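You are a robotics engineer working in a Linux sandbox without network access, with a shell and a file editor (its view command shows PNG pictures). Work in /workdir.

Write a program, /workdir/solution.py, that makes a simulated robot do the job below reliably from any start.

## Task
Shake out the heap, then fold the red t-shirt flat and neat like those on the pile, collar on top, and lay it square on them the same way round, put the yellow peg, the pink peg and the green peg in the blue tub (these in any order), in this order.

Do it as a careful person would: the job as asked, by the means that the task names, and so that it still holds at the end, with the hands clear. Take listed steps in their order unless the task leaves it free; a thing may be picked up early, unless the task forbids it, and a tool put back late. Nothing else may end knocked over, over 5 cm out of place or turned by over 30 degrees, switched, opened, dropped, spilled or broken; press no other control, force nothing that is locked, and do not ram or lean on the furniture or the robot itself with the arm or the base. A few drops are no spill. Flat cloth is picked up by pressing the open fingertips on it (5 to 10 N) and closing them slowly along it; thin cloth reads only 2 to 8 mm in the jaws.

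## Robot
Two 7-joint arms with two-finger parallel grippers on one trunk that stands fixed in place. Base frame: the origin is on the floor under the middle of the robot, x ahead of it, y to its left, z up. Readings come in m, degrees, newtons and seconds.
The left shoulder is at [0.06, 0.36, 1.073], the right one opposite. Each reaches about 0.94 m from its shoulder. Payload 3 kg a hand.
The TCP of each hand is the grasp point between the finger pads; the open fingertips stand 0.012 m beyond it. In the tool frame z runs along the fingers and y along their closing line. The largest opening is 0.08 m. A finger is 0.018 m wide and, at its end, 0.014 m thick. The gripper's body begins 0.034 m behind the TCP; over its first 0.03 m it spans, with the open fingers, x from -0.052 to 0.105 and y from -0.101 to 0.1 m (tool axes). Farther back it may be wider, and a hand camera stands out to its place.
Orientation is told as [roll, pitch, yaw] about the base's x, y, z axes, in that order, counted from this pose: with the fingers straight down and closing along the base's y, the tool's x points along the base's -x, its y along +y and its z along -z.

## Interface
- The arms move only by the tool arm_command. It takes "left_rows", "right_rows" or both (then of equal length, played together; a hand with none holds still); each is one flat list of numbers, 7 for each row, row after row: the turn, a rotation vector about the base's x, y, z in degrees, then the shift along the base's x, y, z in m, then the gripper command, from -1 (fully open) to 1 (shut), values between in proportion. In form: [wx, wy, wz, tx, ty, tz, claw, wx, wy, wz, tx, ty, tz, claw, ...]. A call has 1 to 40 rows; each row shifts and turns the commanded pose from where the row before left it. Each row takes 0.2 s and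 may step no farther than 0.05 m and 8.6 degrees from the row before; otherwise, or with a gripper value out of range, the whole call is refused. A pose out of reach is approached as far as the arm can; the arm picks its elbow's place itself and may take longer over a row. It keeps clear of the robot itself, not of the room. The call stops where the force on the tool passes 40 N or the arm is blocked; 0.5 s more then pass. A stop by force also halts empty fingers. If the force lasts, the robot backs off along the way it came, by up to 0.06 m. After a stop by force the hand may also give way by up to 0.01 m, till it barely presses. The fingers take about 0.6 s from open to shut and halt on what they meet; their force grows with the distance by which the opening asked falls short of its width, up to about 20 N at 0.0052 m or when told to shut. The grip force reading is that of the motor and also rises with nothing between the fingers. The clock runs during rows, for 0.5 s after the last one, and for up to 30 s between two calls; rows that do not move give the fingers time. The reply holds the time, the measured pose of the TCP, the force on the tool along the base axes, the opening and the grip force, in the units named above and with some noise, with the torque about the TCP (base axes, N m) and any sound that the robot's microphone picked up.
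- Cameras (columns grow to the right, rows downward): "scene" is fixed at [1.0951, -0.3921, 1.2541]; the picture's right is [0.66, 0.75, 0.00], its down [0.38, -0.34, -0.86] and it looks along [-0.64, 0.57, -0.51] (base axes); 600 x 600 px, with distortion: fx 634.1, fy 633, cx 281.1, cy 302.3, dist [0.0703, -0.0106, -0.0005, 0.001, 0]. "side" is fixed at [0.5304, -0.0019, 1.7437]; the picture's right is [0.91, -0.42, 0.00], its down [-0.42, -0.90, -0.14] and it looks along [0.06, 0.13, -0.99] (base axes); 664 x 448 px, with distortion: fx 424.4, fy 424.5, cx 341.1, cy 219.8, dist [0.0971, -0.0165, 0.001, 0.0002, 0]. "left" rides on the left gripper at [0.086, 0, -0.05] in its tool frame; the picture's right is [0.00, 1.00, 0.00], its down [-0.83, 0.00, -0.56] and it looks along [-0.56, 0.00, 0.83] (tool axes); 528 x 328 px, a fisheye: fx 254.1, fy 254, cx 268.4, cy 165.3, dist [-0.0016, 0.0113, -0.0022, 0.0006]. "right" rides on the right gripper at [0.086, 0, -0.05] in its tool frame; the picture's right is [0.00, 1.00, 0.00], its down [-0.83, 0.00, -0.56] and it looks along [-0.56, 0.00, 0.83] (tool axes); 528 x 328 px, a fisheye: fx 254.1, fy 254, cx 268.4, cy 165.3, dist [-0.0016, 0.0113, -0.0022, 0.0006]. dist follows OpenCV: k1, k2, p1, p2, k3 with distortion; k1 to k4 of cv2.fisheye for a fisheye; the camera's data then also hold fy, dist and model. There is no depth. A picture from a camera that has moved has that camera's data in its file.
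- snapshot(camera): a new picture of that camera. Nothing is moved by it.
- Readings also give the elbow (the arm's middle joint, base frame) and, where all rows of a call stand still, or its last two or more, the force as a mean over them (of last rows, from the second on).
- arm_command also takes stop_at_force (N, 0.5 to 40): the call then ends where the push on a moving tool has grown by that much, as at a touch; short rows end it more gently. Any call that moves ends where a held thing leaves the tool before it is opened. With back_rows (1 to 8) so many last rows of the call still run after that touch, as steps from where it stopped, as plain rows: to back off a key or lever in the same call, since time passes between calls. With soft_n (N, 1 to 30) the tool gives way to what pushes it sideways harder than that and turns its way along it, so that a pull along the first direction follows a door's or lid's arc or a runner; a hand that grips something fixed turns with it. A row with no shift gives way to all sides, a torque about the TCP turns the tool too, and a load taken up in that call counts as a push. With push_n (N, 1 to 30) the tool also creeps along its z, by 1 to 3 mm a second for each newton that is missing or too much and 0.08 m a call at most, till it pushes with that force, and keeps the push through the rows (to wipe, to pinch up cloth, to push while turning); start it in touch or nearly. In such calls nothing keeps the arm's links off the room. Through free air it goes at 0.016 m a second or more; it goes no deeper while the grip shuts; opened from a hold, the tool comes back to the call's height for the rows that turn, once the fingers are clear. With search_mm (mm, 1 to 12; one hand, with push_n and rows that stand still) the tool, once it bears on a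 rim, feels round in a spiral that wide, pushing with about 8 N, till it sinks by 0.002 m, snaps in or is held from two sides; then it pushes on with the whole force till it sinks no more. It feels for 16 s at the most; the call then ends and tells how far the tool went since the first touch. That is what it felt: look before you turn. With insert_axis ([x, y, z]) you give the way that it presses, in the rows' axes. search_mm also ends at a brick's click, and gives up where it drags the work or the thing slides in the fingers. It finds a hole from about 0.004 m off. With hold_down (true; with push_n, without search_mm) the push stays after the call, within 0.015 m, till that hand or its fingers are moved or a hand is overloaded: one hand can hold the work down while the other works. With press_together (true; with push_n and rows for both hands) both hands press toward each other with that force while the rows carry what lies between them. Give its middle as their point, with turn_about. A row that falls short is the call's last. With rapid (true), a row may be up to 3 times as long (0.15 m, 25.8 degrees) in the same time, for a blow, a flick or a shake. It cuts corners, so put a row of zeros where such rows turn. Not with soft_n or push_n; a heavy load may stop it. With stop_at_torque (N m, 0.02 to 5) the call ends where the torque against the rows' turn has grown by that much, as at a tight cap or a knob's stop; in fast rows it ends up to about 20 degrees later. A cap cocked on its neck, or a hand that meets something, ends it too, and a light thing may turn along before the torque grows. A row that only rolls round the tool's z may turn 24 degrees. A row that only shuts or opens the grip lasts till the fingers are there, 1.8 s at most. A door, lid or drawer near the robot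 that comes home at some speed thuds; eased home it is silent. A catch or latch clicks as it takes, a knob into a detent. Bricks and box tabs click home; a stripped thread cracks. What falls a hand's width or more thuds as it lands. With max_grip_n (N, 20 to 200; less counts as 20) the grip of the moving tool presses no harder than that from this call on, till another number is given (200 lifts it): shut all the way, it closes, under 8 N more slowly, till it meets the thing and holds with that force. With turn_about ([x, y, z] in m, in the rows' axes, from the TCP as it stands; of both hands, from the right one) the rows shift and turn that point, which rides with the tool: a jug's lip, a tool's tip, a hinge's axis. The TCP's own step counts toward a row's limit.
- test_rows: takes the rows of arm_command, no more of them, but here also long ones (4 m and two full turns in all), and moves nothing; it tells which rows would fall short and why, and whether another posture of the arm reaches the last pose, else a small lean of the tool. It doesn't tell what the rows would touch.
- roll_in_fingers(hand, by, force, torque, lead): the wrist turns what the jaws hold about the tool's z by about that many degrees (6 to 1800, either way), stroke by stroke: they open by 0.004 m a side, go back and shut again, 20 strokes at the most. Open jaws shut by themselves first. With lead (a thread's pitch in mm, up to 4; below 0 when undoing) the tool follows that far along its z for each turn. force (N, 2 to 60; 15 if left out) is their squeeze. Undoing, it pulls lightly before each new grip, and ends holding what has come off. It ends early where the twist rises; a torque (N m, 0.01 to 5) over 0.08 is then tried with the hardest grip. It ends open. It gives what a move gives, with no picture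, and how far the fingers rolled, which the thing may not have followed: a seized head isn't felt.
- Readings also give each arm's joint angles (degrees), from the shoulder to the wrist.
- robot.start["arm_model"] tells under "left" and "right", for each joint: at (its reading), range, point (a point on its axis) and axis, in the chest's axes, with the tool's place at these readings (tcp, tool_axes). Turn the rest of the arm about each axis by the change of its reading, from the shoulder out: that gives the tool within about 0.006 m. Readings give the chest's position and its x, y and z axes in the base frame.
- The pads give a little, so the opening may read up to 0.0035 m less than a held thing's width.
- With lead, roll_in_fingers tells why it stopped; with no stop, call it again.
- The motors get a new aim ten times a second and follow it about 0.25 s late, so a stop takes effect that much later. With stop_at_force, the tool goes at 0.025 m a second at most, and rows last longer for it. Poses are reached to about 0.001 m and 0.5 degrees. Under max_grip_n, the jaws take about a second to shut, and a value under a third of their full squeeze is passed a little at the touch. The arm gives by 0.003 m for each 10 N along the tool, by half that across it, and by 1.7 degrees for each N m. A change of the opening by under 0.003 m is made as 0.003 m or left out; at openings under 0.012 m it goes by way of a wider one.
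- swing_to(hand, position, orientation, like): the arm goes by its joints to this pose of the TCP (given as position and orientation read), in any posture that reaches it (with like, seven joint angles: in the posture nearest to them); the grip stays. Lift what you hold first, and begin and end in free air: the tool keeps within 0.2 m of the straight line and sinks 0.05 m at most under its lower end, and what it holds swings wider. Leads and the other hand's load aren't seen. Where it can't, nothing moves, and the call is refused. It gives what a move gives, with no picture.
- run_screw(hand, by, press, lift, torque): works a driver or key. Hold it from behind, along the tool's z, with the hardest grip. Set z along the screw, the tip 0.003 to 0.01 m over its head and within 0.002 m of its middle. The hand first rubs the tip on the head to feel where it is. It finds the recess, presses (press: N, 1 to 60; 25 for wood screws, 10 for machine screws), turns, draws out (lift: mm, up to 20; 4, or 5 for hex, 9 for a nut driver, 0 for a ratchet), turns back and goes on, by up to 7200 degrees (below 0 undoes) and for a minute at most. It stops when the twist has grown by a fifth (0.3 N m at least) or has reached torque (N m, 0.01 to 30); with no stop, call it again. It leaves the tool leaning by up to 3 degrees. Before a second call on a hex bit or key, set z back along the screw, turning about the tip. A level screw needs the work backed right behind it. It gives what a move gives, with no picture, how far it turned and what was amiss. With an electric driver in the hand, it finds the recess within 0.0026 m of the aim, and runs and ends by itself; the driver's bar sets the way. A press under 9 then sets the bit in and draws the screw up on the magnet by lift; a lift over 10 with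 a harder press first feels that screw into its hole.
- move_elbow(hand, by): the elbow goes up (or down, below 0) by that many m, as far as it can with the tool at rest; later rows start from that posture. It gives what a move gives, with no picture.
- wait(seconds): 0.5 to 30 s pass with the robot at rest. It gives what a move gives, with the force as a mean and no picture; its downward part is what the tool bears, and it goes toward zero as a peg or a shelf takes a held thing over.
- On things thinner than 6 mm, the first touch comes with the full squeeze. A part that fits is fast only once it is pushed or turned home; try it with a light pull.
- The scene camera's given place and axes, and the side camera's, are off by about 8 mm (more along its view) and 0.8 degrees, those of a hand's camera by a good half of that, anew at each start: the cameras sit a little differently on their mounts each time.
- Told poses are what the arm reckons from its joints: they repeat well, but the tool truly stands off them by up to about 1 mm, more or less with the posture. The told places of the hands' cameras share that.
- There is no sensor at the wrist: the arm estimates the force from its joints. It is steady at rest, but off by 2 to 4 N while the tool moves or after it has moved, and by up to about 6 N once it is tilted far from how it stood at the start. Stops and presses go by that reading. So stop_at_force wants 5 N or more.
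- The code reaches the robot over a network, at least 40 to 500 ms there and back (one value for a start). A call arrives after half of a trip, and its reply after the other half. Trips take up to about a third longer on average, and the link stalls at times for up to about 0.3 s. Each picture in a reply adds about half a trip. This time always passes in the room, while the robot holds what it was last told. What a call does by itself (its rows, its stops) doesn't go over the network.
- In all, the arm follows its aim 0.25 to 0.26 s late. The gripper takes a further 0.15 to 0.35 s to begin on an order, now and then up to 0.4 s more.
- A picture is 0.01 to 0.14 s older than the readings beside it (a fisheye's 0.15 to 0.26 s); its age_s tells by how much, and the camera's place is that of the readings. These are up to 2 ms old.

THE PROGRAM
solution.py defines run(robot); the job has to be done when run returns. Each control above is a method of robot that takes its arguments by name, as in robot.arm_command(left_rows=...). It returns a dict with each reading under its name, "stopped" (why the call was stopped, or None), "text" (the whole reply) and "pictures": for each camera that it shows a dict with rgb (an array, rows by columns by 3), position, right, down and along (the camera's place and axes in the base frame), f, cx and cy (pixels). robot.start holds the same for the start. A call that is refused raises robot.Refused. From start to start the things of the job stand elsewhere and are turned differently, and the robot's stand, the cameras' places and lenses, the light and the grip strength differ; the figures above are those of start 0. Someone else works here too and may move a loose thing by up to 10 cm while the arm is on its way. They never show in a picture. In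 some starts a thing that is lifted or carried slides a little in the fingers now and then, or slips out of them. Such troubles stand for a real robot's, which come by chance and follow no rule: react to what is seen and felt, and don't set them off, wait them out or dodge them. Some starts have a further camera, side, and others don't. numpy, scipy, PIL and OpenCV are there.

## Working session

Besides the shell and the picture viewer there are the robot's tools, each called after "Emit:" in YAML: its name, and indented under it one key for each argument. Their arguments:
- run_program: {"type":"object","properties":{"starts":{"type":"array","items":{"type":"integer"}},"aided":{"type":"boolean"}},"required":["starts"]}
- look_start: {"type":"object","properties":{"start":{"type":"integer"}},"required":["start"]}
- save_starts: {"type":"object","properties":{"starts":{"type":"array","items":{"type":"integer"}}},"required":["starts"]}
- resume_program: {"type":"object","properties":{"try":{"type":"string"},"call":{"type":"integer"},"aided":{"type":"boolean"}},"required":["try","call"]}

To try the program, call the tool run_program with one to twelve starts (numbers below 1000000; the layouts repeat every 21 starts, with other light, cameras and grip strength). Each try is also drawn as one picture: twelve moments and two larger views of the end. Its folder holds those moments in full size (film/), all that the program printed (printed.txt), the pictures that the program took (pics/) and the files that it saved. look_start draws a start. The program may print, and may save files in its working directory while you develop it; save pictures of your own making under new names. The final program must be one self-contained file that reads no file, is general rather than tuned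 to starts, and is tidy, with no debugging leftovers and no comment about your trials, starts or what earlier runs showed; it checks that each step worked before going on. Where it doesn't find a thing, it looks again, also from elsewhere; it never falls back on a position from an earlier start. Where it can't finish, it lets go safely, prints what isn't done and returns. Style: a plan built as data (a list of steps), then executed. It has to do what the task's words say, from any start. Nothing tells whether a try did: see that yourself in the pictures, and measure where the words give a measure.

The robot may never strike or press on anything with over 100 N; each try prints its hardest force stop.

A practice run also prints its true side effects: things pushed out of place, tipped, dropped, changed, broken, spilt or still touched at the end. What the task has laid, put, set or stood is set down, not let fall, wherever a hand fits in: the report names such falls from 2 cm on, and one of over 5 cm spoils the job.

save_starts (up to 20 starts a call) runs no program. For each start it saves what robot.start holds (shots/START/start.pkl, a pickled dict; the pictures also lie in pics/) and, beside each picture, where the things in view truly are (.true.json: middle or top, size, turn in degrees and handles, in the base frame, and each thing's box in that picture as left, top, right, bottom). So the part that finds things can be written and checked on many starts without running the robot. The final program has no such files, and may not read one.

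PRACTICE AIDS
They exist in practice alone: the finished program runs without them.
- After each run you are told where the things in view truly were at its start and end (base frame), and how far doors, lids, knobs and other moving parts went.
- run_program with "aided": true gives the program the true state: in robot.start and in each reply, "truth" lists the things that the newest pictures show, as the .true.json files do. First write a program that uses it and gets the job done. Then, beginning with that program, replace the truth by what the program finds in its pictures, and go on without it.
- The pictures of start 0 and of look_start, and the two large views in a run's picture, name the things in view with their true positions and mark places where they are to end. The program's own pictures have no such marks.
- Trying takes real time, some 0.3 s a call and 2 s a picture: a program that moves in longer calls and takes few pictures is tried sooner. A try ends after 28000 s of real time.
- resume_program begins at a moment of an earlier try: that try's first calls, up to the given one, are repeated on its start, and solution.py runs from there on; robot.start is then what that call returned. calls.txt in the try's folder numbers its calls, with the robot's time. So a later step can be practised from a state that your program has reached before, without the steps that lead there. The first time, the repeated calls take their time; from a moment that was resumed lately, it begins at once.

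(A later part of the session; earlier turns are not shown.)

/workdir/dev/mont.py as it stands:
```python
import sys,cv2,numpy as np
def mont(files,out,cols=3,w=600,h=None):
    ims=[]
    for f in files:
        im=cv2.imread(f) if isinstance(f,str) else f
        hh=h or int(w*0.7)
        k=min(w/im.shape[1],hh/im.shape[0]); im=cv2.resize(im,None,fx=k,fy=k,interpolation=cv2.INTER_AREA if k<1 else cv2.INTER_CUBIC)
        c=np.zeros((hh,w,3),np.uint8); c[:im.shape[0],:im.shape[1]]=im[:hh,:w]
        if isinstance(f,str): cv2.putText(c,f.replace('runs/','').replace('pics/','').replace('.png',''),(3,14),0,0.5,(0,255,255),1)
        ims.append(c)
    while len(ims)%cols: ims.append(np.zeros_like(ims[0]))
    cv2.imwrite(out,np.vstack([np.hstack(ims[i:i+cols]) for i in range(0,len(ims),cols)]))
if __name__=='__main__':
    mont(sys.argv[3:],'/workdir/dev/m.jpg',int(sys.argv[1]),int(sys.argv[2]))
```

Emit:
run_program:
  starts: [1,2,3,4,6,8,10,11,12,14,17,19]
  aided: true

```text
start 1: the program ran to its end; ended at 599 s after 250 calls; force stops 0; side effects: none; picture: runs/039_start1/film.png
truly, at the start (base frame, m): small red t-shirt middle [0.773, -0.041, 0.772], its own corners (two of the hem, then the upper outer ends) [[0.694, -0.046, 0.741], [0.766, -0.037, 0.741], [0.822, -0.139, 0.741], [0.718, 0.036, 0.741]], the middle of its top edge [0.857, -0.063, 0.745], 21% lying open; yellow peg middle [0.574, 0.437, 0.749], turned -91.0 degrees; peg tub top [0.632, 0.259, 0.744], turned -89.0 degrees; pink peg middle [0.634, 0.416, 0.749], turned -93.0 degrees; green peg middle [0.701, 0.436, 0.749], turned -104.0 degrees; blue tub middle [0.632, 0.259, 0.765], turned -89.0 degrees
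truly, at the end (base frame, m): small red t-shirt middle [0.671, -0.135, 0.748], its own corners (two of the hem, then the upper outer ends) [[0.586, -0.295, 0.742], [0.754, -0.317, 0.742], [0.907, -0.123, 0.749], [0.482, 0.018, 0.739]], the middle of its top edge [0.71, -0.086, 0.747], 63% lying open; yellow peg middle [0.574, 0.437, 0.749], turned -91.0 degrees; peg tub top [0.632, 0.259, 0.744], turned -89.0 degrees; pink peg middle [0.634, 0.416, 0.749], turned -93.0 degrees; green peg middle [0.701, 0.436, 0.749], turned -104.0 degrees; blue tub middle [0.632, 0.259, 0.765], turned -89.0 degrees; washing basket middle [0.779, -0.447, 0.785], turned -5.0 degrees
Setback at 'smooth it with its chest up': the shirt does not lie as this step needs
Setback at 'smooth it with its chest up': the shirt does not lie as this step needs
Setback at 'smooth it with its chest up': the shirt does not lie as this step needs
Not done: smooth it with its chest up; fold its sides under; fold it in half; bring the pile within reach; lay the shirt on the pile; slide the pile back to its place; put the yellow peg in the tub; put the pink peg in the tub; put the green peg in the tub

start 2: the program ran to its end; ended at 516 s after 214 calls; force stops 2, the hardest at 40 N; side effects: none; picture: runs/039_start2/film.png
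truly, at the start (base frame, m): small red t-shirt middle [0.767, -0.11, 0.772], its own corners (two of the hem, then the upper outer ends) [[0.846, -0.105, 0.741], [0.774, -0.114, 0.741], [0.718, -0.011, 0.741], [0.822, -0.186, 0.741]], the middle of its top edge [0.683, -0.087, 0.745], 20% lying open; yellow peg middle [0.584, 0.412, 0.749], turned -92.0 degrees; peg tub top [0.608, 0.218, 0.744], turned -97.0 degrees; pink peg middle [0.635, 0.358, 0.749], turned -83.0 degrees; green peg middle [0.687, 0.375, 0.749], turned -92.0 degrees; blue tub middle [0.608, 0.218, 0.765], turned -97.0 degrees
truly, at the end (base frame, m): small red t-shirt middle [0.671, -0.112, 0.745], its own corners (two of the hem, then the upper outer ends) [[0.547, -0.295, 0.742], [0.786, -0.33, 0.747], [0.926, -0.035, 0.745], [0.474, 0.011, 0.695]], the middle of its top edge [0.681, -0.072, 0.746], 69% lying open; yellow peg middle [0.584, 0.412, 0.749], turned -92.0 degrees; peg tub top [0.608, 0.218, 0.744], turned -97.0 degrees; pink peg middle [0.635, 0.358, 0.749], turned -83.0 degrees; green peg middle [0.687, 0.375, 0.749], turned -92.0 degrees; blue tub middle [0.608, 0.218, 0.765], turned -97.0 degrees; washing basket middle [0.721, -0.519, 0.785], turned -4.0 degrees
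Setback at 'smooth it with its chest up': the shirt does not lie as this step needs
Setback at 'smooth it with its chest up': the shirt does not lie as this step needs
Setback at 'smooth it with its chest up': the shirt does not lie as this step needs
Not done: smooth it with its chest up; fold its sides under; fold it in half; bring the pile within reach; lay the shirt on the pile; slide the pile back to its place; put the yellow peg in the tub; put the pink peg in the tub; put the green peg in the tub

start 3: the program ran to its end; ended at 626 s after 233 calls; force stops 1, the hardest at 40 N; side effects: none; picture: runs/039_start3/film.png
truly, at the start (base frame, m): small red t-shirt middle [0.77, -0.063, 0.775], its own corners (two of the hem, then the upper outer ends) [[0.763, -0.107, 0.741], [0.743, -0.057, 0.742], [0.76, 0.053, 0.741], [0.828, -0.103, 0.741]], the middle of its top edge [0.771, -0.033, 0.796], 18% lying open; yellow peg middle [0.561, 0.465, 0.749], turned 102.0 degrees; peg tub top [0.635, 0.287, 0.744], turned -67.0 degrees; pink peg middle [0.621, 0.459, 0.749], turned -80.0 degrees; green peg middle [0.69, 0.451, 0.749], turned -70.0 degrees; blue tub middle [0.635, 0.287, 0.765], turned -67.0 degrees; folded green t-shirt middle [0.889, 0.269, 0.771], turned -95.0 degrees; folded blue t-shirt middle [0.89, 0.266, 0.75], turned -97.0 degrees
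truly, at the end (base frame, m): small red t-shirt middle [0.721, -0.11, 0.765], its own corners (two of the hem, then the upper outer ends) [[0.711, -0.093, 0.758], [0.62, -0.152, 0.747], [0.72, -0.171, 0.741], [0.713, -0.16, 0.778]], the middle of its top edge [0.704, -0.133, 0.742], 20% lying open; yellow peg middle [0.561, 0.465, 0.749], turned 102.0 degrees; peg tub top [0.635, 0.287, 0.744], turned -67.0 degrees; pink peg middle [0.621, 0.459, 0.749], turned -80.0 degrees; green peg middle [0.69, 0.451, 0.749], turned -70.0 degrees; blue tub middle [0.635, 0.287, 0.765], turned -67.0 degrees; washing basket middle [0.725, -0.46, 0.785], turned -1.0 degrees
Setback at 'bring the pile within reach': stopped in row 3 (left hand): the force on the tool passed its limit at 40 N (the readings are from after the stop); the commanded pose is now the measured one
Setback at 'lay the shirt on the pile': the shirt does not lie square on the pile
Setback at 'shake out the heap': the left hand can't get at the shirt
Not done: shake out the heap; spread the shirt out; smooth it with its chest up; fold its sides under; fold it in half; bring the pile within reach; lay the shirt on the pile; slide the pile back to its place; put the yellow peg in the tub; put the pink peg in the tub; put the green peg in the tub

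start 4: the program ran to its end; ended at 882 s after 320 calls; force stops 2, the hardest at 40 N; side effects: tee pile was pushed out of place; picture: runs/039_start4/film.png
truly, at the start (base frame, m): small red t-shirt middle [0.773, -0.041, 0.772], its own corners (two of the hem, then the upper outer ends) [[0.694, -0.046, 0.741], [0.766, -0.037, 0.741], [0.822, -0.139, 0.741], [0.718, 0.036, 0.741]], the middle of its top edge [0.857, -0.063, 0.745], 21% lying open; yellow peg middle [0.564, 0.46, 0.749], turned -70.0 degrees; peg tub top [0.62, 0.277, 0.744], turned -76.0 degrees; pink peg middle [0.629, 0.464, 0.749], turned -107.0 degrees; green peg middle [0.702, 0.442, 0.749], turned -91.0 degrees; blue tub middle [0.62, 0.277, 0.765], turned -76.0 degrees
truly, at the end (base frame, m): small red t-shirt middle [0.778, 0.073, 0.795], its own corners (two of the hem, then the upper outer ends) [[0.887, 0.087, 0.795], [0.856, 0.006, 0.795], [0.831, 0.106, 0.805], [0.823, 0.038, 0.788]], the middle of its top edge [0.88, 0.044, 0.787], 27% lying open; yellow peg middle [0.564, 0.46, 0.749], turned -70.0 degrees; peg tub top [0.62, 0.277, 0.744], turned -76.0 degrees; pink peg middle [0.629, 0.464, 0.749], turned -107.0 degrees; green peg middle [0.702, 0.442, 0.749], turned -91.0 degrees; blue tub middle [0.62, 0.277, 0.765], turned -76.0 degrees; washing basket middle [0.804, -0.445, 0.785], turned 0.0 degrees
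Setback at 'smooth it with its chest up': the shirt does not lie as this step needs
Setback at 'smooth it with its chest up': the shirt does not lie as this step needs
Setback at 'lay the shirt on the pile': the shirt has lost its shape
Not done: lay the shirt on the pile; slide the pile back to its place; put the yellow peg in the tub; put the pink peg in the tub; put the green peg in the tub

start 6: the program ran to its end; ended at 523 s after 207 calls; force stops 0; side effects: none; picture: runs/039_start6/film.png
truly, at the start (base frame, m): small red t-shirt middle [0.767, -0.109, 0.772], its own corners (two of the hem, then the upper outer ends) [[0.846, -0.105, 0.741], [0.774, -0.114, 0.741], [0.718, -0.011, 0.741], [0.822, -0.186, 0.741]], the middle of its top edge [0.683, -0.087, 0.745], 20% lying open; yellow peg middle [0.555, 0.422, 0.749], turned -33.0 degrees; peg tub top [0.606, 0.209, 0.744], turned -86.0 degrees; pink peg middle [0.634, 0.337, 0.749], turned -102.0 degrees; green peg middle [0.705, 0.384, 0.749], turned -111.0 degrees; blue tub middle [0.606, 0.209, 0.765], turned -86.0 degrees
truly, at the end (base frame, m): small red t-shirt middle [0.621, -0.095, 0.748], its own corners (two of the hem, then the upper outer ends) [[0.596, -0.266, 0.742], [0.757, -0.318, 0.745], [0.832, -0.036, 0.758], [0.539, 0.085, 0.743]], the middle of its top edge [0.576, -0.045, 0.746], 61% lying open; yellow peg middle [0.555, 0.422, 0.749], turned -33.0 degrees; peg tub top [0.606, 0.209, 0.744], turned -86.0 degrees; pink peg middle [0.634, 0.337, 0.749], turned -102.0 degrees; green peg middle [0.705, 0.384, 0.749], turned -111.0 degrees; blue tub middle [0.606, 0.209, 0.765], turned -86.0 degrees; washing basket middle [0.726, -0.488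, 0.785], turned -11.0 degrees
Setback at 'smooth it with its chest up': the shirt does not lie as this step needs
Setback at 'smooth it with its chest up': the shirt does not lie as this step needs
Setback at 'smooth it with its chest up': the shirt does not lie as this step needs
Not done: smooth it with its chest up; fold its sides under; fold it in half; bring the pile within reach; lay the shirt on the pile; slide the pile back to its place; put the yellow peg in the tub; put the pink peg in the tub; put the green peg in the tub

start 8: the program ran to its end; ended at 551 s after 226 calls; force stops 0; side effects: none; picture: runs/039_start8/film.png
truly, at the start (base frame, m): small red t-shirt middle [0.77, -0.013, 0.775], its own corners (two of the hem, then the upper outer ends) [[0.763, -0.057, 0.741], [0.743, -0.007, 0.742], [0.76, 0.103, 0.741], [0.828, -0.053, 0.741]], the middle of its top edge [0.771, 0.017, 0.796], 18% lying open; yellow peg middle [0.57, 0.49, 0.749], turned -93.0 degrees; peg tub top [0.626, 0.324, 0.744], turned -85.0 degrees; pink peg middle [0.633, 0.49, 0.749], turned -107.0 degrees; green peg middle [0.709, 0.501, 0.749], turned -59.0 degrees; blue tub middle [0.626, 0.324, 0.765], turned -85.0 degrees
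truly, at the end (base frame, m): small red t-shirt middle [0.604, -0.004, 0.75], its own corners (two of the hem, then the upper outer ends) [[0.627, -0.149, 0.744], [0.694, -0.221, 0.757], [0.772, 0.015, 0.744], [0.552, 0.178, 0.742]], the middle of its top edge [0.547, 0.014, 0.763], 50% lying open; yellow peg middle [0.57, 0.49, 0.749], turned -93.0 degrees; peg tub top [0.626, 0.324, 0.744], turned -85.0 degrees; pink peg middle [0.633, 0.49, 0.749], turned -107.0 degrees; green peg middle [0.709, 0.501, 0.749], turned -59.0 degrees; blue tub middle [0.626, 0.324, 0.765], turned -85.0 degrees; washing basket middle [0.727, -0.413, 0.785], turned 3.0 degrees
Setback at 'shake out the heap': the right hand fell short of [ 0.686 -0.07   0.764  1.223  0.     0.   ] at [ 0.685 -0.088  0.904 10.7   -0.313  0.043]
Setback at 'smooth it with its chest up': the shirt does not lie as this step needs
Setback at 'smooth it with its chest up': the shirt does not lie as this step needs
Not done: smooth it with its chest up; fold its sides under; fold it in half; bring the pile within reach; lay the shirt on the pile; slide the pile back to its place; put the yellow peg in the tub; put the pink peg in the tub; put the green peg in the tub

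start 10: the program ran to its end; ended at 595 s after 244 calls; force stops 2, the hardest at 40 N; side effects: none; picture: runs/039_start10/film.png
truly, at the start (base frame, m): small red t-shirt middle [0.773, 0.009, 0.772], its own corners (two of the hem, then the upper outer ends) [[0.694, 0.004, 0.741], [0.766, 0.013, 0.741], [0.822, -0.089, 0.741], [0.718, 0.086, 0.741]], the middle of its top edge [0.857, -0.013, 0.745], 21% lying open; yellow peg middle [0.57, 0.49, 0.749], turned -90.0 degrees; peg tub top [0.642, 0.324, 0.744], turned -57.0 degrees; pink peg middle [0.627, 0.47, 0.749], turned -91.0 degrees; green peg middle [0.683, 0.474, 0.749], turned -94.0 degrees; blue tub middle [0.642, 0.324, 0.765], turned -57.0 degrees
truly, at the end (base frame, m): small red t-shirt middle [0.648, -0.11, 0.754], its own corners (two of the hem, then the upper outer ends) [[0.732, -0.04, 0.747], [0.735, -0.141, 0.751], [0.683, -0.086, 0.746], [0.698, -0.156, 0.76]], the middle of its top edge [0.757, -0.132, 0.742], 28% lying open; yellow peg middle [0.57, 0.49, 0.749], turned -90.0 degrees; peg tub top [0.642, 0.324, 0.744], turned -57.0 degrees; pink peg middle [0.627, 0.47, 0.749], turned -91.0 degrees; green peg middle [0.683, 0.474, 0.749], turned -94.0 degrees; blue tub middle [0.642, 0.324, 0.765], turned -57.0 degrees; washing basket middle [0.794, -0.364, 0.785], turned 12.0 degrees
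Setback at 'spread the shirt out': the right hand fell short of [  0.569   0.144   0.764 223.175   7.293   6.842] at [  0.59    0.077   0.931 196.689   6.037   5.651]
Setback at 'smooth it with its chest up': the shirt does not lie as this step needs
Setback at 'bring the pile within reach': stopped in row 4 (left hand): the force on the tool passed its limit at 40 N (the readings are from after the stop); the commanded pose is now the measured one
Not done: bring the pile within reach; lay the shirt on the pile; slide the pile back to its place; put the yellow peg in the tub; put the pink peg in the tub; put the green peg in the tub

start 11: the program ran to its end; ended at 338 s after 131 calls; force stops 1, the hardest at 40 N; side effects: none; picture: runs/039_start11/film.png
truly, at the start (base frame, m): small red t-shirt middle [0.77, -0.113, 0.775], its own corners (two of the hem, then the upper outer ends) [[0.763, -0.157, 0.741], [0.743, -0.107, 0.742], [0.76, 0.003, 0.741], [0.828, -0.153, 0.741]], the middle of its top edge [0.771, -0.083, 0.796], 18% lying open; yellow peg middle [0.547, 0.441, 0.749], turned 102.0 degrees; peg tub top [0.607, 0.237, 0.744], turned -88.0 degrees; pink peg middle [0.625, 0.406, 0.749], turned -75.0 degrees; green peg middle [0.677, 0.394, 0.749], turned -85.0 degrees; blue tub middle [0.607, 0.237, 0.765], turned -88.0 degrees
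truly, at the end (base frame, m): small red t-shirt middle [0.795, -0.155, 0.748], its own corners (two of the hem, then the upper outer ends) [[0.665, -0.079, 0.742], [0.831, 0.115, 0.742], [0.607, -0.128, 0.743], [0.857, -0.349, 0.741]], the middle of its top edge [0.783, -0.323, 0.742], 51% lying open; yellow peg middle [0.547, 0.441, 0.749], turned 102.0 degrees; peg tub top [0.607, 0.237, 0.744], turned -88.0 degrees; pink peg middle [0.625, 0.406, 0.749], turned -75.0 degrees; green peg middle [0.677, 0.394, 0.749], turned -85.0 degrees; blue tub middle [0.607, 0.237, 0.765], turned -88.0 degrees; washing basket middle [0.768, -0.492, 0.785], turned -1.0 degrees
Setback at 'smooth it with its chest up': the shirt does not lie as this step needs
Setback at 'shake out the heap': the left hand fell short of [  0.641   0.007   1.2   -90.     11.114  -6.744] at [  0.632  -0.11    0.775 -18.25    0.127  -0.253]
Setback at 'shake out the heap': the left hand fell short of [  0.632  -0.11    0.875 -18.35    0.127  -0.253] at [  0.632  -0.11    0.796 -18.35    0.127  -0.253]
Not done: shake out the heap; spread the shirt out; smooth it with its chest up; fold its sides under; fold it in half; bring the pile within reach; lay the shirt on the pile; slide the pile back to its place; put the yellow peg in the tub; put the pink peg in the tub; put the green peg in the tub

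start 12: the program ran to its end; ended at 448 s after 189 calls; force stops 2, the hardest at 40 N; side effects: none; picture: runs/039_start12/film.png
truly, at the start (base frame, m): small red t-shirt middle [0.767, -0.11, 0.772], its own corners (two of the hem, then the upper outer ends) [[0.846, -0.105, 0.741], [0.774, -0.114, 0.741], [0.718, -0.011, 0.741], [0.822, -0.186, 0.741]], the middle of its top edge [0.683, -0.087, 0.745], 20% lying open; yellow peg middle [0.57, 0.39, 0.749], turned -90.0 degrees; peg tub top [0.605, 0.229, 0.744], turned -87.0 degrees; pink peg middle [0.63, 0.398, 0.749], turned -69.0 degrees; green peg middle [0.706, 0.404, 0.749], turned -97.0 degrees; blue tub middle [0.605, 0.229, 0.765], turned -87.0 degrees
truly, at the end (base frame, m): small red t-shirt middle [0.718, -0.123, 0.752], its own corners (two of the hem, then the upper outer ends) [[0.678, -0.29, 0.76], [0.801, -0.342, 0.742], [0.913, -0.106, 0.75], [0.653, 0.062, 0.789]], the middle of its top edge [0.706, 0.013, 0.742], 55% lying open; yellow peg middle [0.57, 0.39, 0.749], turned -90.0 degrees; peg tub top [0.605, 0.229, 0.744], turned -87.0 degrees; pink peg middle [0.63, 0.398, 0.749], turned -69.0 degrees; green peg middle [0.706, 0.404, 0.749], turned -97.0 degrees; blue tub middle [0.605, 0.229, 0.765], turned -87.0 degrees; washing basket middle [0.766, -0.468, 0.785], turned -6.0 degrees; folded green t-shirt middle [0.843, 0.215, 0.771], turned -84.0 degrees; folded blue t-shirt middle [0.846, 0.22, 0.75], turned -86.0 degrees
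Setback at 'smooth it with its chest up': the shirt does not lie as this step needs
Setback at 'smooth it with its chest up': the shirt does not lie as this step needs
Setback at 'spread the shirt out': stopped in row 28 (right hand): the arm was blocked (forearm on something outside); the commanded pose is now the measured one
Not done: spread the shirt out; smooth it with its chest up; fold its sides under; fold it in half; bring the pile within reach; lay the shirt on the pile; slide the pile back to its place; put the yellow peg in the tub; put the pink peg in the tub; put the green peg in the tub

start 14: the program ran to its end; ended at 519 s after 200 calls; force stops 1, the hardest at 40 N; side effects: none; picture: runs/039_start14/film.png
truly, at the start (base frame, m): small red t-shirt middle [0.77, -0.113, 0.775], its own corners (two of the hem, then the upper outer ends) [[0.763, -0.157, 0.741], [0.743, -0.107, 0.742], [0.761, 0.002, 0.741], [0.828, -0.153, 0.741]], the middle of its top edge [0.771, -0.084, 0.796], 18% lying open; yellow peg middle [0.563, 0.424, 0.749], turned 124.0 degrees; peg tub top [0.633, 0.235, 0.744], turned -113.0 degrees; pink peg middle [0.636, 0.412, 0.749], turned -82.0 degrees; green peg middle [0.687, 0.401, 0.749], turned -86.0 degrees; blue tub middle [0.633, 0.235, 0.765], turned -113.0 degrees
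truly, at the end (base frame, m): small red t-shirt middle [0.767, -0.112, 0.748], its own corners (two of the hem, then the upper outer ends) [[0.81, 0.163, 0.742], [0.698, -0.049, 0.742], [0.86, -0.346, 0.746], [0.558, -0.058, 0.741]], the middle of its top edge [0.717, -0.256, 0.742], 56% lying open; yellow peg middle [0.563, 0.424, 0.749], turned 124.0 degrees; peg tub top [0.633, 0.235, 0.744], turned -113.0 degrees; pink peg middle [0.636, 0.412, 0.749], turned -82.0 degrees; green peg middle [0.687, 0.401, 0.749], turned -86.0 degrees; washing basket middle [0.763, -0.465, 0.785], turned 5.0 degrees; blue tub middle [0.633, 0.235, 0.765], turned -113.0 degrees; folded green t-shirt middle [0.893, 0.249, 0.771], turned -103.0 degrees; folded blue t-shirt middle [0.894, 0.246, 0.75], turned -105.0 degrees
Setback at 'smooth it with its chest up': the shirt does not lie as this step needs
Setback at 'smooth it with its chest up': the shirt does not lie as this step needs
Setback at 'shake out the heap': the left hand fell short of [  0.635   0.059   1.2   -90.     11.52   -6.025] at [  0.588  -0.045   0.799 -21.9     0.334  -0.242]
Not done: shake out the heap; spread the shirt out; smooth it with its chest up; fold its sides under; fold it in half; bring the pile within reach; lay the shirt on the pile; slide the pile back to its place; put the yellow peg in the tub; put the pink peg in the tub; put the green peg in the tub

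start 17: the program ran to its end; ended at 745 s after 318 calls; force stops 4, the hardest at 40 N; side effects: none; picture: runs/039_start17/film.png
truly, at the start (base frame, m): small red t-shirt middle [0.77, -0.013, 0.775], its own corners (two of the hem, then the upper outer ends) [[0.763, -0.057, 0.741], [0.743, -0.007, 0.742], [0.761, 0.102, 0.741], [0.828, -0.053, 0.741]], the middle of its top edge [0.771, 0.016, 0.796], 18% lying open; yellow peg middle [0.572, 0.502, 0.749], turned -94.0 degrees; peg tub top [0.62, 0.369, 0.744], turned -88.0 degrees; pink peg middle [0.63, 0.51, 0.749], turned -99.0 degrees; green peg middle [0.684, 0.504, 0.749], turned -100.0 degrees; blue tub middle [0.62, 0.369, 0.765], turned -88.0 degrees
truly, at the end (base frame, m): small red t-shirt middle [0.833, 0.335, 0.792], its own corners (two of the hem, then the upper outer ends) [[0.939, 0.358, 0.792], [0.935, 0.3, 0.788], [0.873, 0.36, 0.791], [0.873, 0.283, 0.796]], the middle of its top edge [0.939, 0.314, 0.792], 28% lying open; yellow peg middle [0.643, 0.373, 0.753], turned -88.0 degrees; peg tub top [0.62, 0.369, 0.744], turned -88.0 degrees; pink peg middle [0.597, 0.367, 0.753], turned -87.0 degrees; green peg middle [0.617, 0.369, 0.752], turned -93.0 degrees; blue tub middle [0.62, 0.369, 0.765], turned -88.0 degrees; washing basket middle [0.754, -0.389, 0.785], turned 7.0 degrees
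Setback at 'smooth it with its chest up': the shirt does not lie as this step needs
Setback at 'bring the pile within reach': stopped in row 4 (left hand): the force on the tool passed its limit at 40 N (the readings are from after the stop); the commanded pose is now the measured one
Done.

start 19: the program ran to its end; ended at 914 s after 344 calls; force stops 6, the hardest at 40 N; side effects: none; picture: runs/039_start19/film.png
truly, at the start (base frame, m): small red t-shirt middle [0.767, -0.01, 0.772], its own corners (two of the hem, then the upper outer ends) [[0.846, -0.005, 0.741], [0.774, -0.014, 0.741], [0.718, 0.089, 0.741], [0.822, -0.086, 0.741]], the middle of its top edge [0.683, 0.013, 0.745], 20% lying open; yellow peg middle [0.58, 0.504, 0.749], turned -101.0 degrees; peg tub top [0.645, 0.342, 0.744], turned -96.0 degrees; pink peg middle [0.63, 0.505, 0.749], turned -95.0 degrees; green peg middle [0.687, 0.482, 0.749], turned -74.0 degrees; blue tub middle [0.645, 0.342, 0.765], turned -96.0 degrees
truly, at the end (base frame, m): small red t-shirt middle [0.645, 0.029, 0.746], its own corners (two of the hem, then the upper outer ends) [[0.788, -0.189, 0.742], [0.577, -0.142, 0.741], [0.477, 0.184, 0.715], [0.878, 0.076, 0.75]], the middle of its top edge [0.617, 0.045, 0.746], 62% lying open; yellow peg middle [0.58, 0.504, 0.749], turned -101.0 degrees; peg tub top [0.645, 0.342, 0.744], turned -96.0 degrees; pink peg middle [0.63, 0.505, 0.749], turned -95.0 degrees; green peg middle [0.687, 0.482, 0.749], turned -74.0 degrees; blue tub middle [0.645, 0.342, 0.765], turned -96.0 degrees; washing basket middle [0.797, -0.401, 0.785], turned 8.0 degrees
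Setback at 'smooth it with its chest up': the shirt does not lie as this step needs
Setback at 'smooth it with its chest up': the shirt does not lie as this step needs
Setback at 'smooth it with its chest up': the shirt does not lie as this step needs
Not done: smooth it with its chest up; fold its sides under; fold it in half; bring the pile within reach; lay the shirt on the pile; slide the pile back to its place; put the yellow peg in the tub; put the pink peg in the tub; put the green peg in the tub
```

```bash
cd /workdir && cat dev/after.py && for n in 1 2 6 8; do echo == $n; grep -E '^(STEP|SETBACK|TAKE|LAY|FLAT|FOLD|DUMP|LANE|HANG|  PART)' runs/039_start$n/log.txt | cut -c1-130 | head -48; done
```

```text
"""after.py RUN step-substring cols w : the first dump after each HANG in that step"""
import sys,glob,re,subprocess
run,key=sys.argv[1:3]; out=[]
for d in sorted(glob.glob(f'/workdir/runs/{run}*'),key=lambda d:int(d.split('start')[1])):
    step='';hang=False
    for l in open(d+'/log.txt'):
        if l.startswith('STEP'): step=l
        if l.startswith('HANG'): hang=key in step
        if l.startswith('DUMP') and hang: out.append(d.replace('/workdir/','')+'/'+l.split()[1]+'.jpg'); hang=False
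print(len(out))
a,b=(int(x) for x in sys.argv[5:7]) if len(sys.argv)>5 else (0,99)
subprocess.run(['python3','dev/mont.py',*sys.argv[3:5],*out[a:b]])
== 1
STEP find the table and the heap 0.0
DUMP v01_first call 3 
DUMP v02_lane call 6 area 0.0297
LANE [-0.33   0.132] 0.4620000000000004
STEP shake out the heap 15.5
DUMP v03_lane call 12 area 0.0298
LANE [-0.332  0.13 ] 0.4620000000000004
TAKE right [  0.712   0.028   0.752 116.03   -0.      0.   ] -63.96985545086549 [0.702 0.048]
DUMP v04_look call 21 area 0.0781
TAKE left [  0.668  -0.108   0.752 -90.077   0.     -0.   ] -90.07682771400043 [ 0.668 -0.086]
DUMP v05_look call 31 area 0.0564
TAKE right [ 0.628 -0.211  0.752 74.609  0.     0.   ] 74.6087464495358 [ 0.622 -0.232]
HANG 0.4320964738029083 [[ 0.638 -0.324  1.191]
DUMP v06_look call 43 area 0.0512
  PART sleeve 1 0.0 [ 0.462 -0.227] 14 of [ 0.462 -0.227] 14
TAKE right [ 0.686 -0.12   0.752  5.85   0.     0.   ] 5.850284150733917 [ 0.664 -0.122]
DUMP v07_look call 53 area 0.0692
TAKE left [  0.622   0.044   0.752 -93.966   0.     -0.   ] -93.96598156689629 [0.624 0.066]
HANG 0.48871033393234153 [[ 0.669 -0.14   0.975]
DUMP v08_look call 65 area 0.0812
  PART hem 1 0.92 [ 1.051 -0.086] 167 of [ 1.05 -0.11] 163
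  PART hem -1 0.39 [ 1.037 -0.155] 161 of [ 1.05 -0.11] 163
  PART sleeve -1 0.52 [0.692 0.08 ] -43 of [0.681 0.063] -41
TAKE right [ 0.631 -0.125  0.752 29.394  0.     0.   ] 29.393951266292312 [ 0.612 -0.136]
DUMP v09_look call 75 area 0.0740
TAKE left [   0.614    0.003    0.752 -121.726    0.      -0.   ] -121.72553638586629 [0.626 0.022]
HANG 0.4482037381682962 [[ 0.642  0.106  0.939]
DUMP v10_look call 87 area 0.0952
  PART hem 1 0.88 [ 0.989 -0.077] 179 of [ 0.99  -0.081] 178
  PART hem -1 0.96 [ 0.987 -0.092] 175 of [ 0.99  -0.081] 178
STEP spread the shirt out 216.4
  PART hem 1 0.88 [ 0.989 -0.077] 179 of [ 0.99  -0.081] 178
  PART hem -1 0.96 [ 0.987 -0.092] 175 of [ 0.99  -0.081] 178
  PART hem 1 0.88 [ 0.989 -0.077] 179 of [ 0.99  -0.081] 178
  PART hem -1 0.96 [ 0.987 -0.092] 175 of [ 0.99  -0.081] 178
TAKE right [ 0.594 -0.009  0.752  5.488  0.     0.   ] 365.4884997482175 [ 0.572 -0.008]
HANG 0.33860277117368814 [[ 0.614 -0.234  1.232]
LAY -0.11069861441315529 0.33860277117368814 [-0.332  0.13 ]
DUMP v11_look call 100 area 0.0738
STEP smooth it with its chest up 252.3
  PART sleeve 1 0.03 [0.631 0.118] -79 of [0.634 0.14 ] -81
  PART sleeve -1 0.06 [0.595 0.174] -63 of [0.634 0.14 ] -81
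SETBACK smooth it with its chest up the shirt does not lie as this step needs
DUMP v12_look call 109 area 0.0742
  PART sleeve 1 0.03 [0.628 0.121] -79 of [0.63  0.138] -80
  PART sleeve -1 0.06 [0.636 0.118] -80 of [0.63  0.138] -80
STEP shake out the heap 262.0
DUMP v13_lane call 112 area 0.0744
== 2
STEP find the table and the heap 0.0
DUMP v01_first call 3 
DUMP v02_lane call 6 area 0.0274
LANE [-0.396  0.136] 0.5320000000000005
STEP shake out the heap 16.1
DUMP v03_lane call 12 area 0.0274
LANE [-0.4    0.136] 0.5360000000000005
TAKE right [  0.718  -0.016   0.752 100.516  -0.      0.   ] -79.48404156566214 [0.714 0.006]
DUMP v04_look call 21 area 0.0718
TAKE left [  0.738  -0.046   0.752 -95.99   -1.044  -9.945] -95.9902934780557 [ 0.74  -0.024]
DUMP v05_look call 32 area 0.0756
TAKE right [ 0.681 -0.273  0.752 77.063  0.     0.   ] 77.06260142983663 [ 0.676 -0.294]
HANG 0.48229999999999995 [[ 0.657  0.013  0.878]
DUMP v06_look call 44 area 0.1111
  PART hem 1 0.85 [ 0.976 -0.116] 188 of [ 0.974 -0.123] 187
  PART hem -1 0.98 [ 0.969 -0.131] 184 of [ 0.974 -0.123] 187
STEP spread the shirt out 106.4
  PART hem 1 0.85 [ 0.976 -0.116] 188 of [ 0.974 -0.123] 187
  PART hem -1 0.98 [ 0.969 -0.131] 184 of [ 0.974 -0.123] 187
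  PART hem 1 0.85 [ 0.976 -0.116] 188 of [ 0.974 -0.123] 187
  PART hem -1 0.98 [ 0.969 -0.131] 184 of [ 0.974 -0.123] 187
TAKE right [ 0.56  -0.023  0.752 14.459  0.     0.   ] 374.4589840523024 [ 0.544 -0.008]
HANG 0.36779999999999996 [[ 0.642 -0.33   1.296]
LAY -0.08709999999999932 0.36779999999999996 [-0.4    0.136]
DUMP v07_look call 57 area 0.1087
STEP smooth it with its chest up 143.5
  PART sleeve 1 0.4 [0.726 0.175] -102 of [0.711 0.153] -97
  PART sleeve -1 0.25 [0.749 0.157] -98 of [0.711 0.153] -97
SETBACK smooth it with its chest up the shirt does not lie as this step needs
DUMP v08_look call 66 area 0.1087
  PART sleeve 1 0.4 [0.734 0.183] -104 of [0.711 0.153] -97
  PART sleeve -1 0.29 [0.753 0.146] -107 of [0.711 0.153] -97
STEP shake out the heap 154.1
DUMP v09_lane call 69 area 0.1052
LANE [-0.396  0.134] 0.5300000000000005
TAKE right [ 0.547  0.05   0.752 -3.578  0.     0.   ] -48.578465650115945 [0.532 0.066]
DUMP v10_look call 78 area 0.0829
TAKE left [  0.742  -0.103   0.752 -75.766   4.426 -17.447] -105.76561880929233 [ 0.748 -0.082]
DUMP v11_look call 89 area 0.0691
TAKE right [ 0.627 -0.236  0.752 66.049  0.     0.   ] 66.04912562320247 [ 0.618 -0.256]
HANG 0.47239999999999993 [[ 0.658 -0.1    0.99 ]
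DUMP v12_look call 102 area 0.1038
  PART hem 1 0.45 [0.974 0.   ] 200 of [ 0.989 -0.046] 199
  PART sleeve 1 0.9 [ 0.654 -0.277] 47 of [ 0.649 -0.278] 46
TAKE left [  0.567  -0.04    0.752 -32.023   0.      0.   ] -32.02305777093565 [ 0.548 -0.028]
TAKE right [  0.84   -0.342   0.752 -86.262   0.      0.   ] 78.73848896302653 [ 0.836 -0.364]
HANG 0.4081 [[ 0.644 -0.3    0.875]
DUMP v13_look call 119 area 0.1107
== 6
STEP find the table and the heap 0.0
DUMP v01_first call 3 
DUMP v02_lane call 6 area 0.0283
LANE [-0.366  0.138] 0.5040000000000004
STEP shake out the heap 17.4
DUMP v03_lane call 12 area 0.0283
LANE [-0.364  0.14 ] 0.5040000000000004
TAKE right [ 0.721 -0.028  0.753 97.805 -0.     0.   ] -82.1949442917512 [ 0.718 -0.006]
DUMP v04_look call 21 area 0.0712
TAKE left [  0.721  -0.038   0.753 -98.287   0.     -0.   ] -98.28726507882651 [ 0.724 -0.016]
DUMP v05_look call 32 area 0.0655
TAKE right [ 0.659 -0.257  0.753 72.534 -3.001 -9.539] 72.53437651565807 [ 0.652 -0.278]
HANG 0.48395283594751004 [[ 0.648  0.037  0.882]
DUMP v06_look call 44 area 0.1112
  PART hem 1 0.9 [ 0.97  -0.077] 189 of [ 0.971 -0.081] 188
  PART hem -1 0.98 [ 0.968 -0.092] 185 of [ 0.971 -0.081] 188
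STEP spread the shirt out 112.7
  PART hem 1 0.9 [ 0.97  -0.077] 189 of [ 0.971 -0.081] 188
  PART hem -1 0.98 [ 0.968 -0.092] 185 of [ 0.971 -0.081] 188
  PART hem 1 0.9 [ 0.97  -0.077] 189 of [ 0.971 -0.081] 188
  PART hem -1 0.98 [ 0.968 -0.092] 185 of [ 0.971 -0.081] 188
TAKE right [ 0.555  0.01   0.753 15.338  0.     0.   ] 375.3376073587857 [0.538 0.024]
HANG 0.35762200281319545 [[ 0.642 -0.302  1.296]
LAY -0.11218899859340165 0.35762200281319545 [-0.364  0.14 ]
DUMP v07_look call 57 area 0.1080
STEP smooth it with its chest up 150.1
  PART sleeve 1 0.35 [0.726 0.151] -104 of [0.717 0.117] -98
  PART sleeve -1 0.26 [0.683 0.197] -70 of [0.717 0.117] -98
SETBACK smooth it with its chest up the shirt does not lie as this step needs
DUMP v08_look call 66 area 0.1082
  PART sleeve 1 0.35 [0.725 0.149] -103 of [0.715 0.117] -98
  PART sleeve -1 0.21 [0.59  0.245] -45 of [0.715 0.117] -98
STEP shake out the heap 163.7
DUMP v09_lane call 69 area 0.1076
LANE [-0.364  0.138] 0.5020000000000004
TAKE right [  0.543   0.014   0.753 -17.153   0.      0.   ] -47.15312952836074 [0.528 0.03 ]
DUMP v10_look call 78 area 0.0768
TAKE left [   0.713   -0.091    0.753 -103.868   -2.397   -9.709] -103.8677650723388 [ 0.718 -0.07 ]
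DUMP v11_look call 89 area 0.0753
TAKE right [  0.711  -0.226   0.753 115.048  -0.      0.   ] 115.04789023003738 [ 0.72  -0.246]
HANG 0.49073654586032767 [[ 0.665 -0.061  1.01 ]
DUMP v12_look call 101 area 0.1042
  PART hem 1 0.4 [0.998 0.016] 197 of [ 1.002 -0.012] 198
  PART sleeve 1 0.89 [ 0.66  -0.229] 46 of [ 0.653 -0.233] 45
TAKE left [  0.576   0.011   0.753 -36.787   0.      0.   ] -36.78737649226285 [0.558 0.024]
TAKE right [  0.889  -0.316   0.753 124.945  20.305 -15.091] 124.94488604001101 [ 0.902 -0.334]
HANG 0.4456338648889544 [[ 0.635 -0.24   0.871]
DUMP v13_look call 118 area 0.1027
== 8
STEP find the table and the heap 0.0
DUMP v01_first call 3 
DUMP v02_lane call 6 area 0.0250
LANE [-0.296  0.204] 0.5000000000000004
STEP shake out the heap 16.0
DUMP v03_lane call 12 area 0.0255
LANE [-0.298  0.204] 0.5020000000000004
TAKE right [ 0.76   0.074  0.752 70.285  6.072 16.945] -79.71462202505477 [0.756 0.096]
DUMP v04_look call 21 area 0.0578
TAKE left [  0.68   -0.034   0.752 -80.188   0.      0.   ] -80.18823513395249 [ 0.676 -0.012]
DUMP v05_look call 32 area 0.0624
TAKE right [ 0.632 -0.097  0.752 69.957  0.     0.   ] 69.95659065484988 [ 0.624 -0.118]
HANG 0.38770000000000004 [[ 0.637  0.167  1.061]
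DUMP v06_look call 44 area 0.0781
  PART hem 1 0.93 [ 1.03  -0.127] 158 of [ 1.032 -0.11 ] 161
  PART hem -1 0.66 [ 1.096 -0.082] 168 of [ 1.032 -0.11 ] 161
  PART sleeve -1 0.82 [0.726 0.12 ] -56 of [0.726 0.119] -56
TAKE right [ 0.611 -0.103  0.752 19.787  0.     0.   ] 19.787041557284212 [ 0.59 -0.11]
HANG 0.40989999999999993 [[ 0.612 -0.033  1.028]
DUMP v07_look call 56 area 0.0761
  PART hem 1 0.91 [ 1.015 -0.042] 176 of [ 1.019 -0.053] 175
  PART hem -1 0.49 [ 1.019 -0.114] 170 of [ 1.019 -0.053] 175
  PART sleeve -1 0.95 [0.654 0.096] -39 of [0.651 0.097] -37
TAKE right [ 0.605 -0.156  0.752 39.812  0.     0.   ] 39.81205356284387 [ 0.588 -0.17 ]
HANG 0.4102 [[ 0.656  0.093  1.031]
DUMP v08_look call 68 area 0.0616
  PART sleeve -1 0.8 [0.734 0.123] -56 of [0.734 0.122] -56
TAKE right [ 0.611 -0.102  0.752 21.087  0.     0.   ] 21.08724243581262 [ 0.59 -0.11]
HANG 0.3869 [[ 0.631  0.005  1.045]
DUMP v09_look call 80 area 0.0339
  PART sleeve 1 0.0 [ 0.428 -0.03 ] 1 of [ 0.428 -0.03 ] 1
TAKE right [ 0.686 -0.07   0.752  1.223  0.     0.   ] 1.2232906815900055 [ 0.664 -0.07 ]
SETBACK shake out the heap the right hand fell short of [ 0.686 -0.07   0.764  1.223  0.     0.   ] at [ 0.685 -0.088  0.904 10.7 
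STEP shake out the heap 210.5
DUMP v10_lane call 88 area 0.0342
LANE [-0.298  0.204] 0.5020000000000004
TAKE right [  0.767   0.118   0.752 194.619  21.204  13.798] -45.38137297544169 [0.752 0.134]
DUMP v11_look call 97 area 0.0565
TAKE left [  0.576  -0.048   0.752 -89.554   0.      0.   ] -89.55412744806463 [ 0.576 -0.026]
DUMP v12_look call 108 area 0.0621
TAKE right [ 0.677 -0.182  0.752 98.817 -0.     0.   ] 98.81747401286219 [ 0.68  -0.204]
HANG 0.48760000000000003 [[ 0.662  0.017  1.021]
DUMP v13_look call 120 area 0.1029
  PART hem 1 0.37 [ 1.008 -0.009] 190 of [0.985 0.016] 195
  PART sleeve 1 0.91 [ 0.646 -0.189] 47 of [ 0.647 -0.19 ] 47
TAKE left [  0.562   0.051   0.752 -35.63    0.      0.   ] -35.62980753234954 [0.544 0.064]
TAKE right [  0.819  -0.243   0.752 -73.671   5.061 -17.274] 76.32854548581996 [ 0.814 -0.264]
HANG 0.396 [[ 0.647 -0.18   0.861]
```

View /workdir/runs/039_start17/film.png

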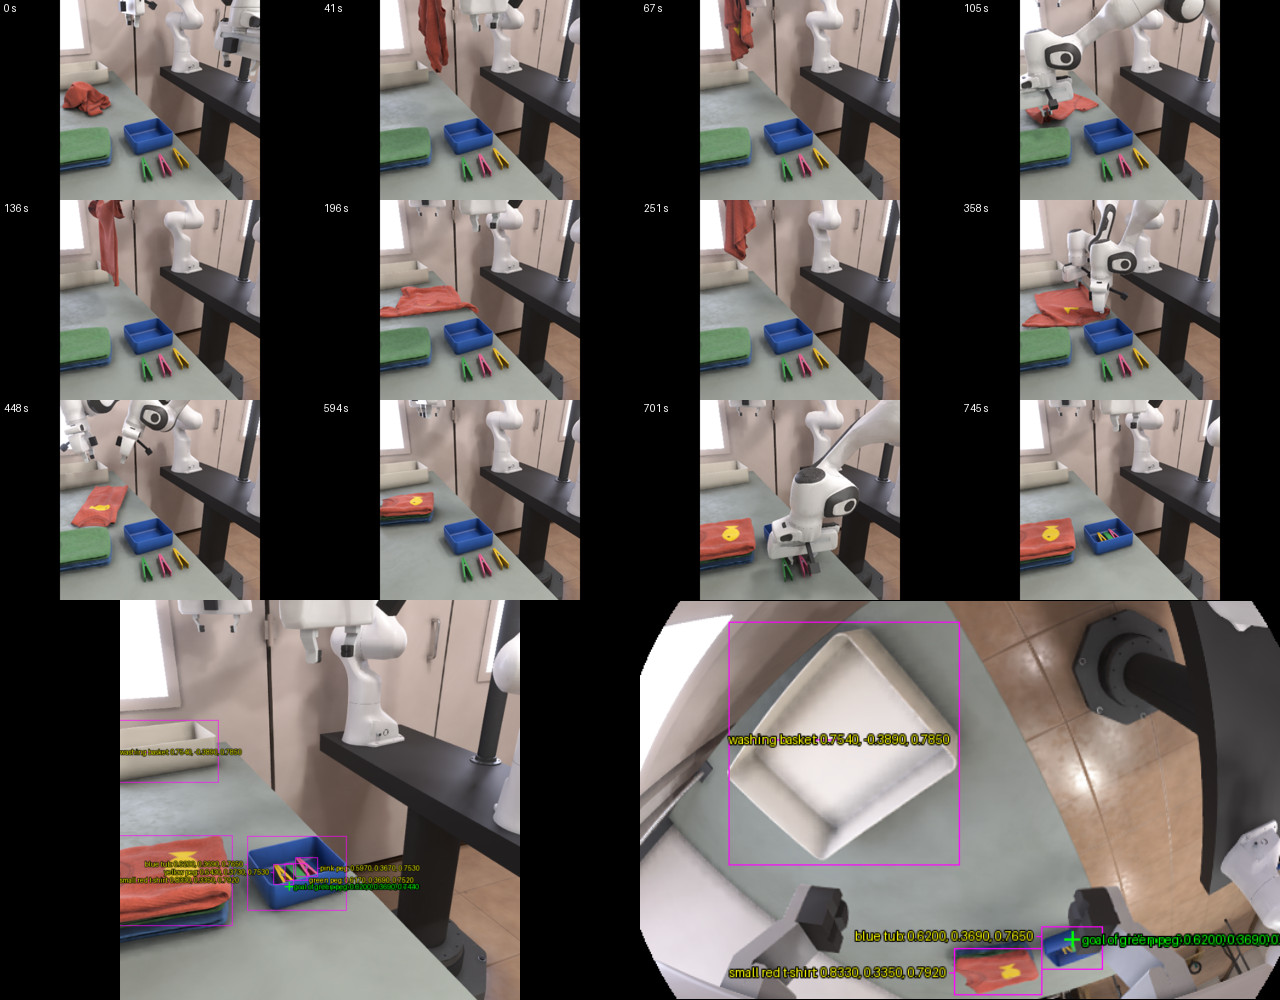

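```bash
cd /workdir && python3 dev/after.py 039 spread 5 380 0 30 && cat dev/mont.py
```

```text
27
import sys,cv2,numpy as np
def mont(files,out,cols=3,w=600,h=None):
    ims=[]
    for f in files:
        im=cv2.imread(f) if isinstance(f,str) else f
        hh=h or int(w*0.7)
        k=min(w/im.shape[1],hh/im.shape[0]); im=cv2.resize(im,None,fx=k,fy=k,interpolation=cv2.INTER_AREA if k<1 else cv2.INTER_CUBIC)
        c=np.zeros((hh,w,3),np.uint8); c[:im.shape[0],:im.shape[1]]=im[:hh,:w]
        if isinstance(f,str): cv2.putText(c,f.replace('runs/','').replace('pics/','').replace('.png',''),(3,14),0,0.5,(0,255,255),1)
        ims.append(c)
    while len(ims)%cols: ims.append(np.zeros_like(ims[0]))
    cv2.imwrite(out,np.vstack([np.hstack(ims[i:i+cols]) for i in range(0,len(ims),cols)]))
if __name__=='__main__':
    mont(sys.argv[3:],'/workdir/dev/m.jpg',int(sys.argv[1]),int(sys.argv[2]))
```

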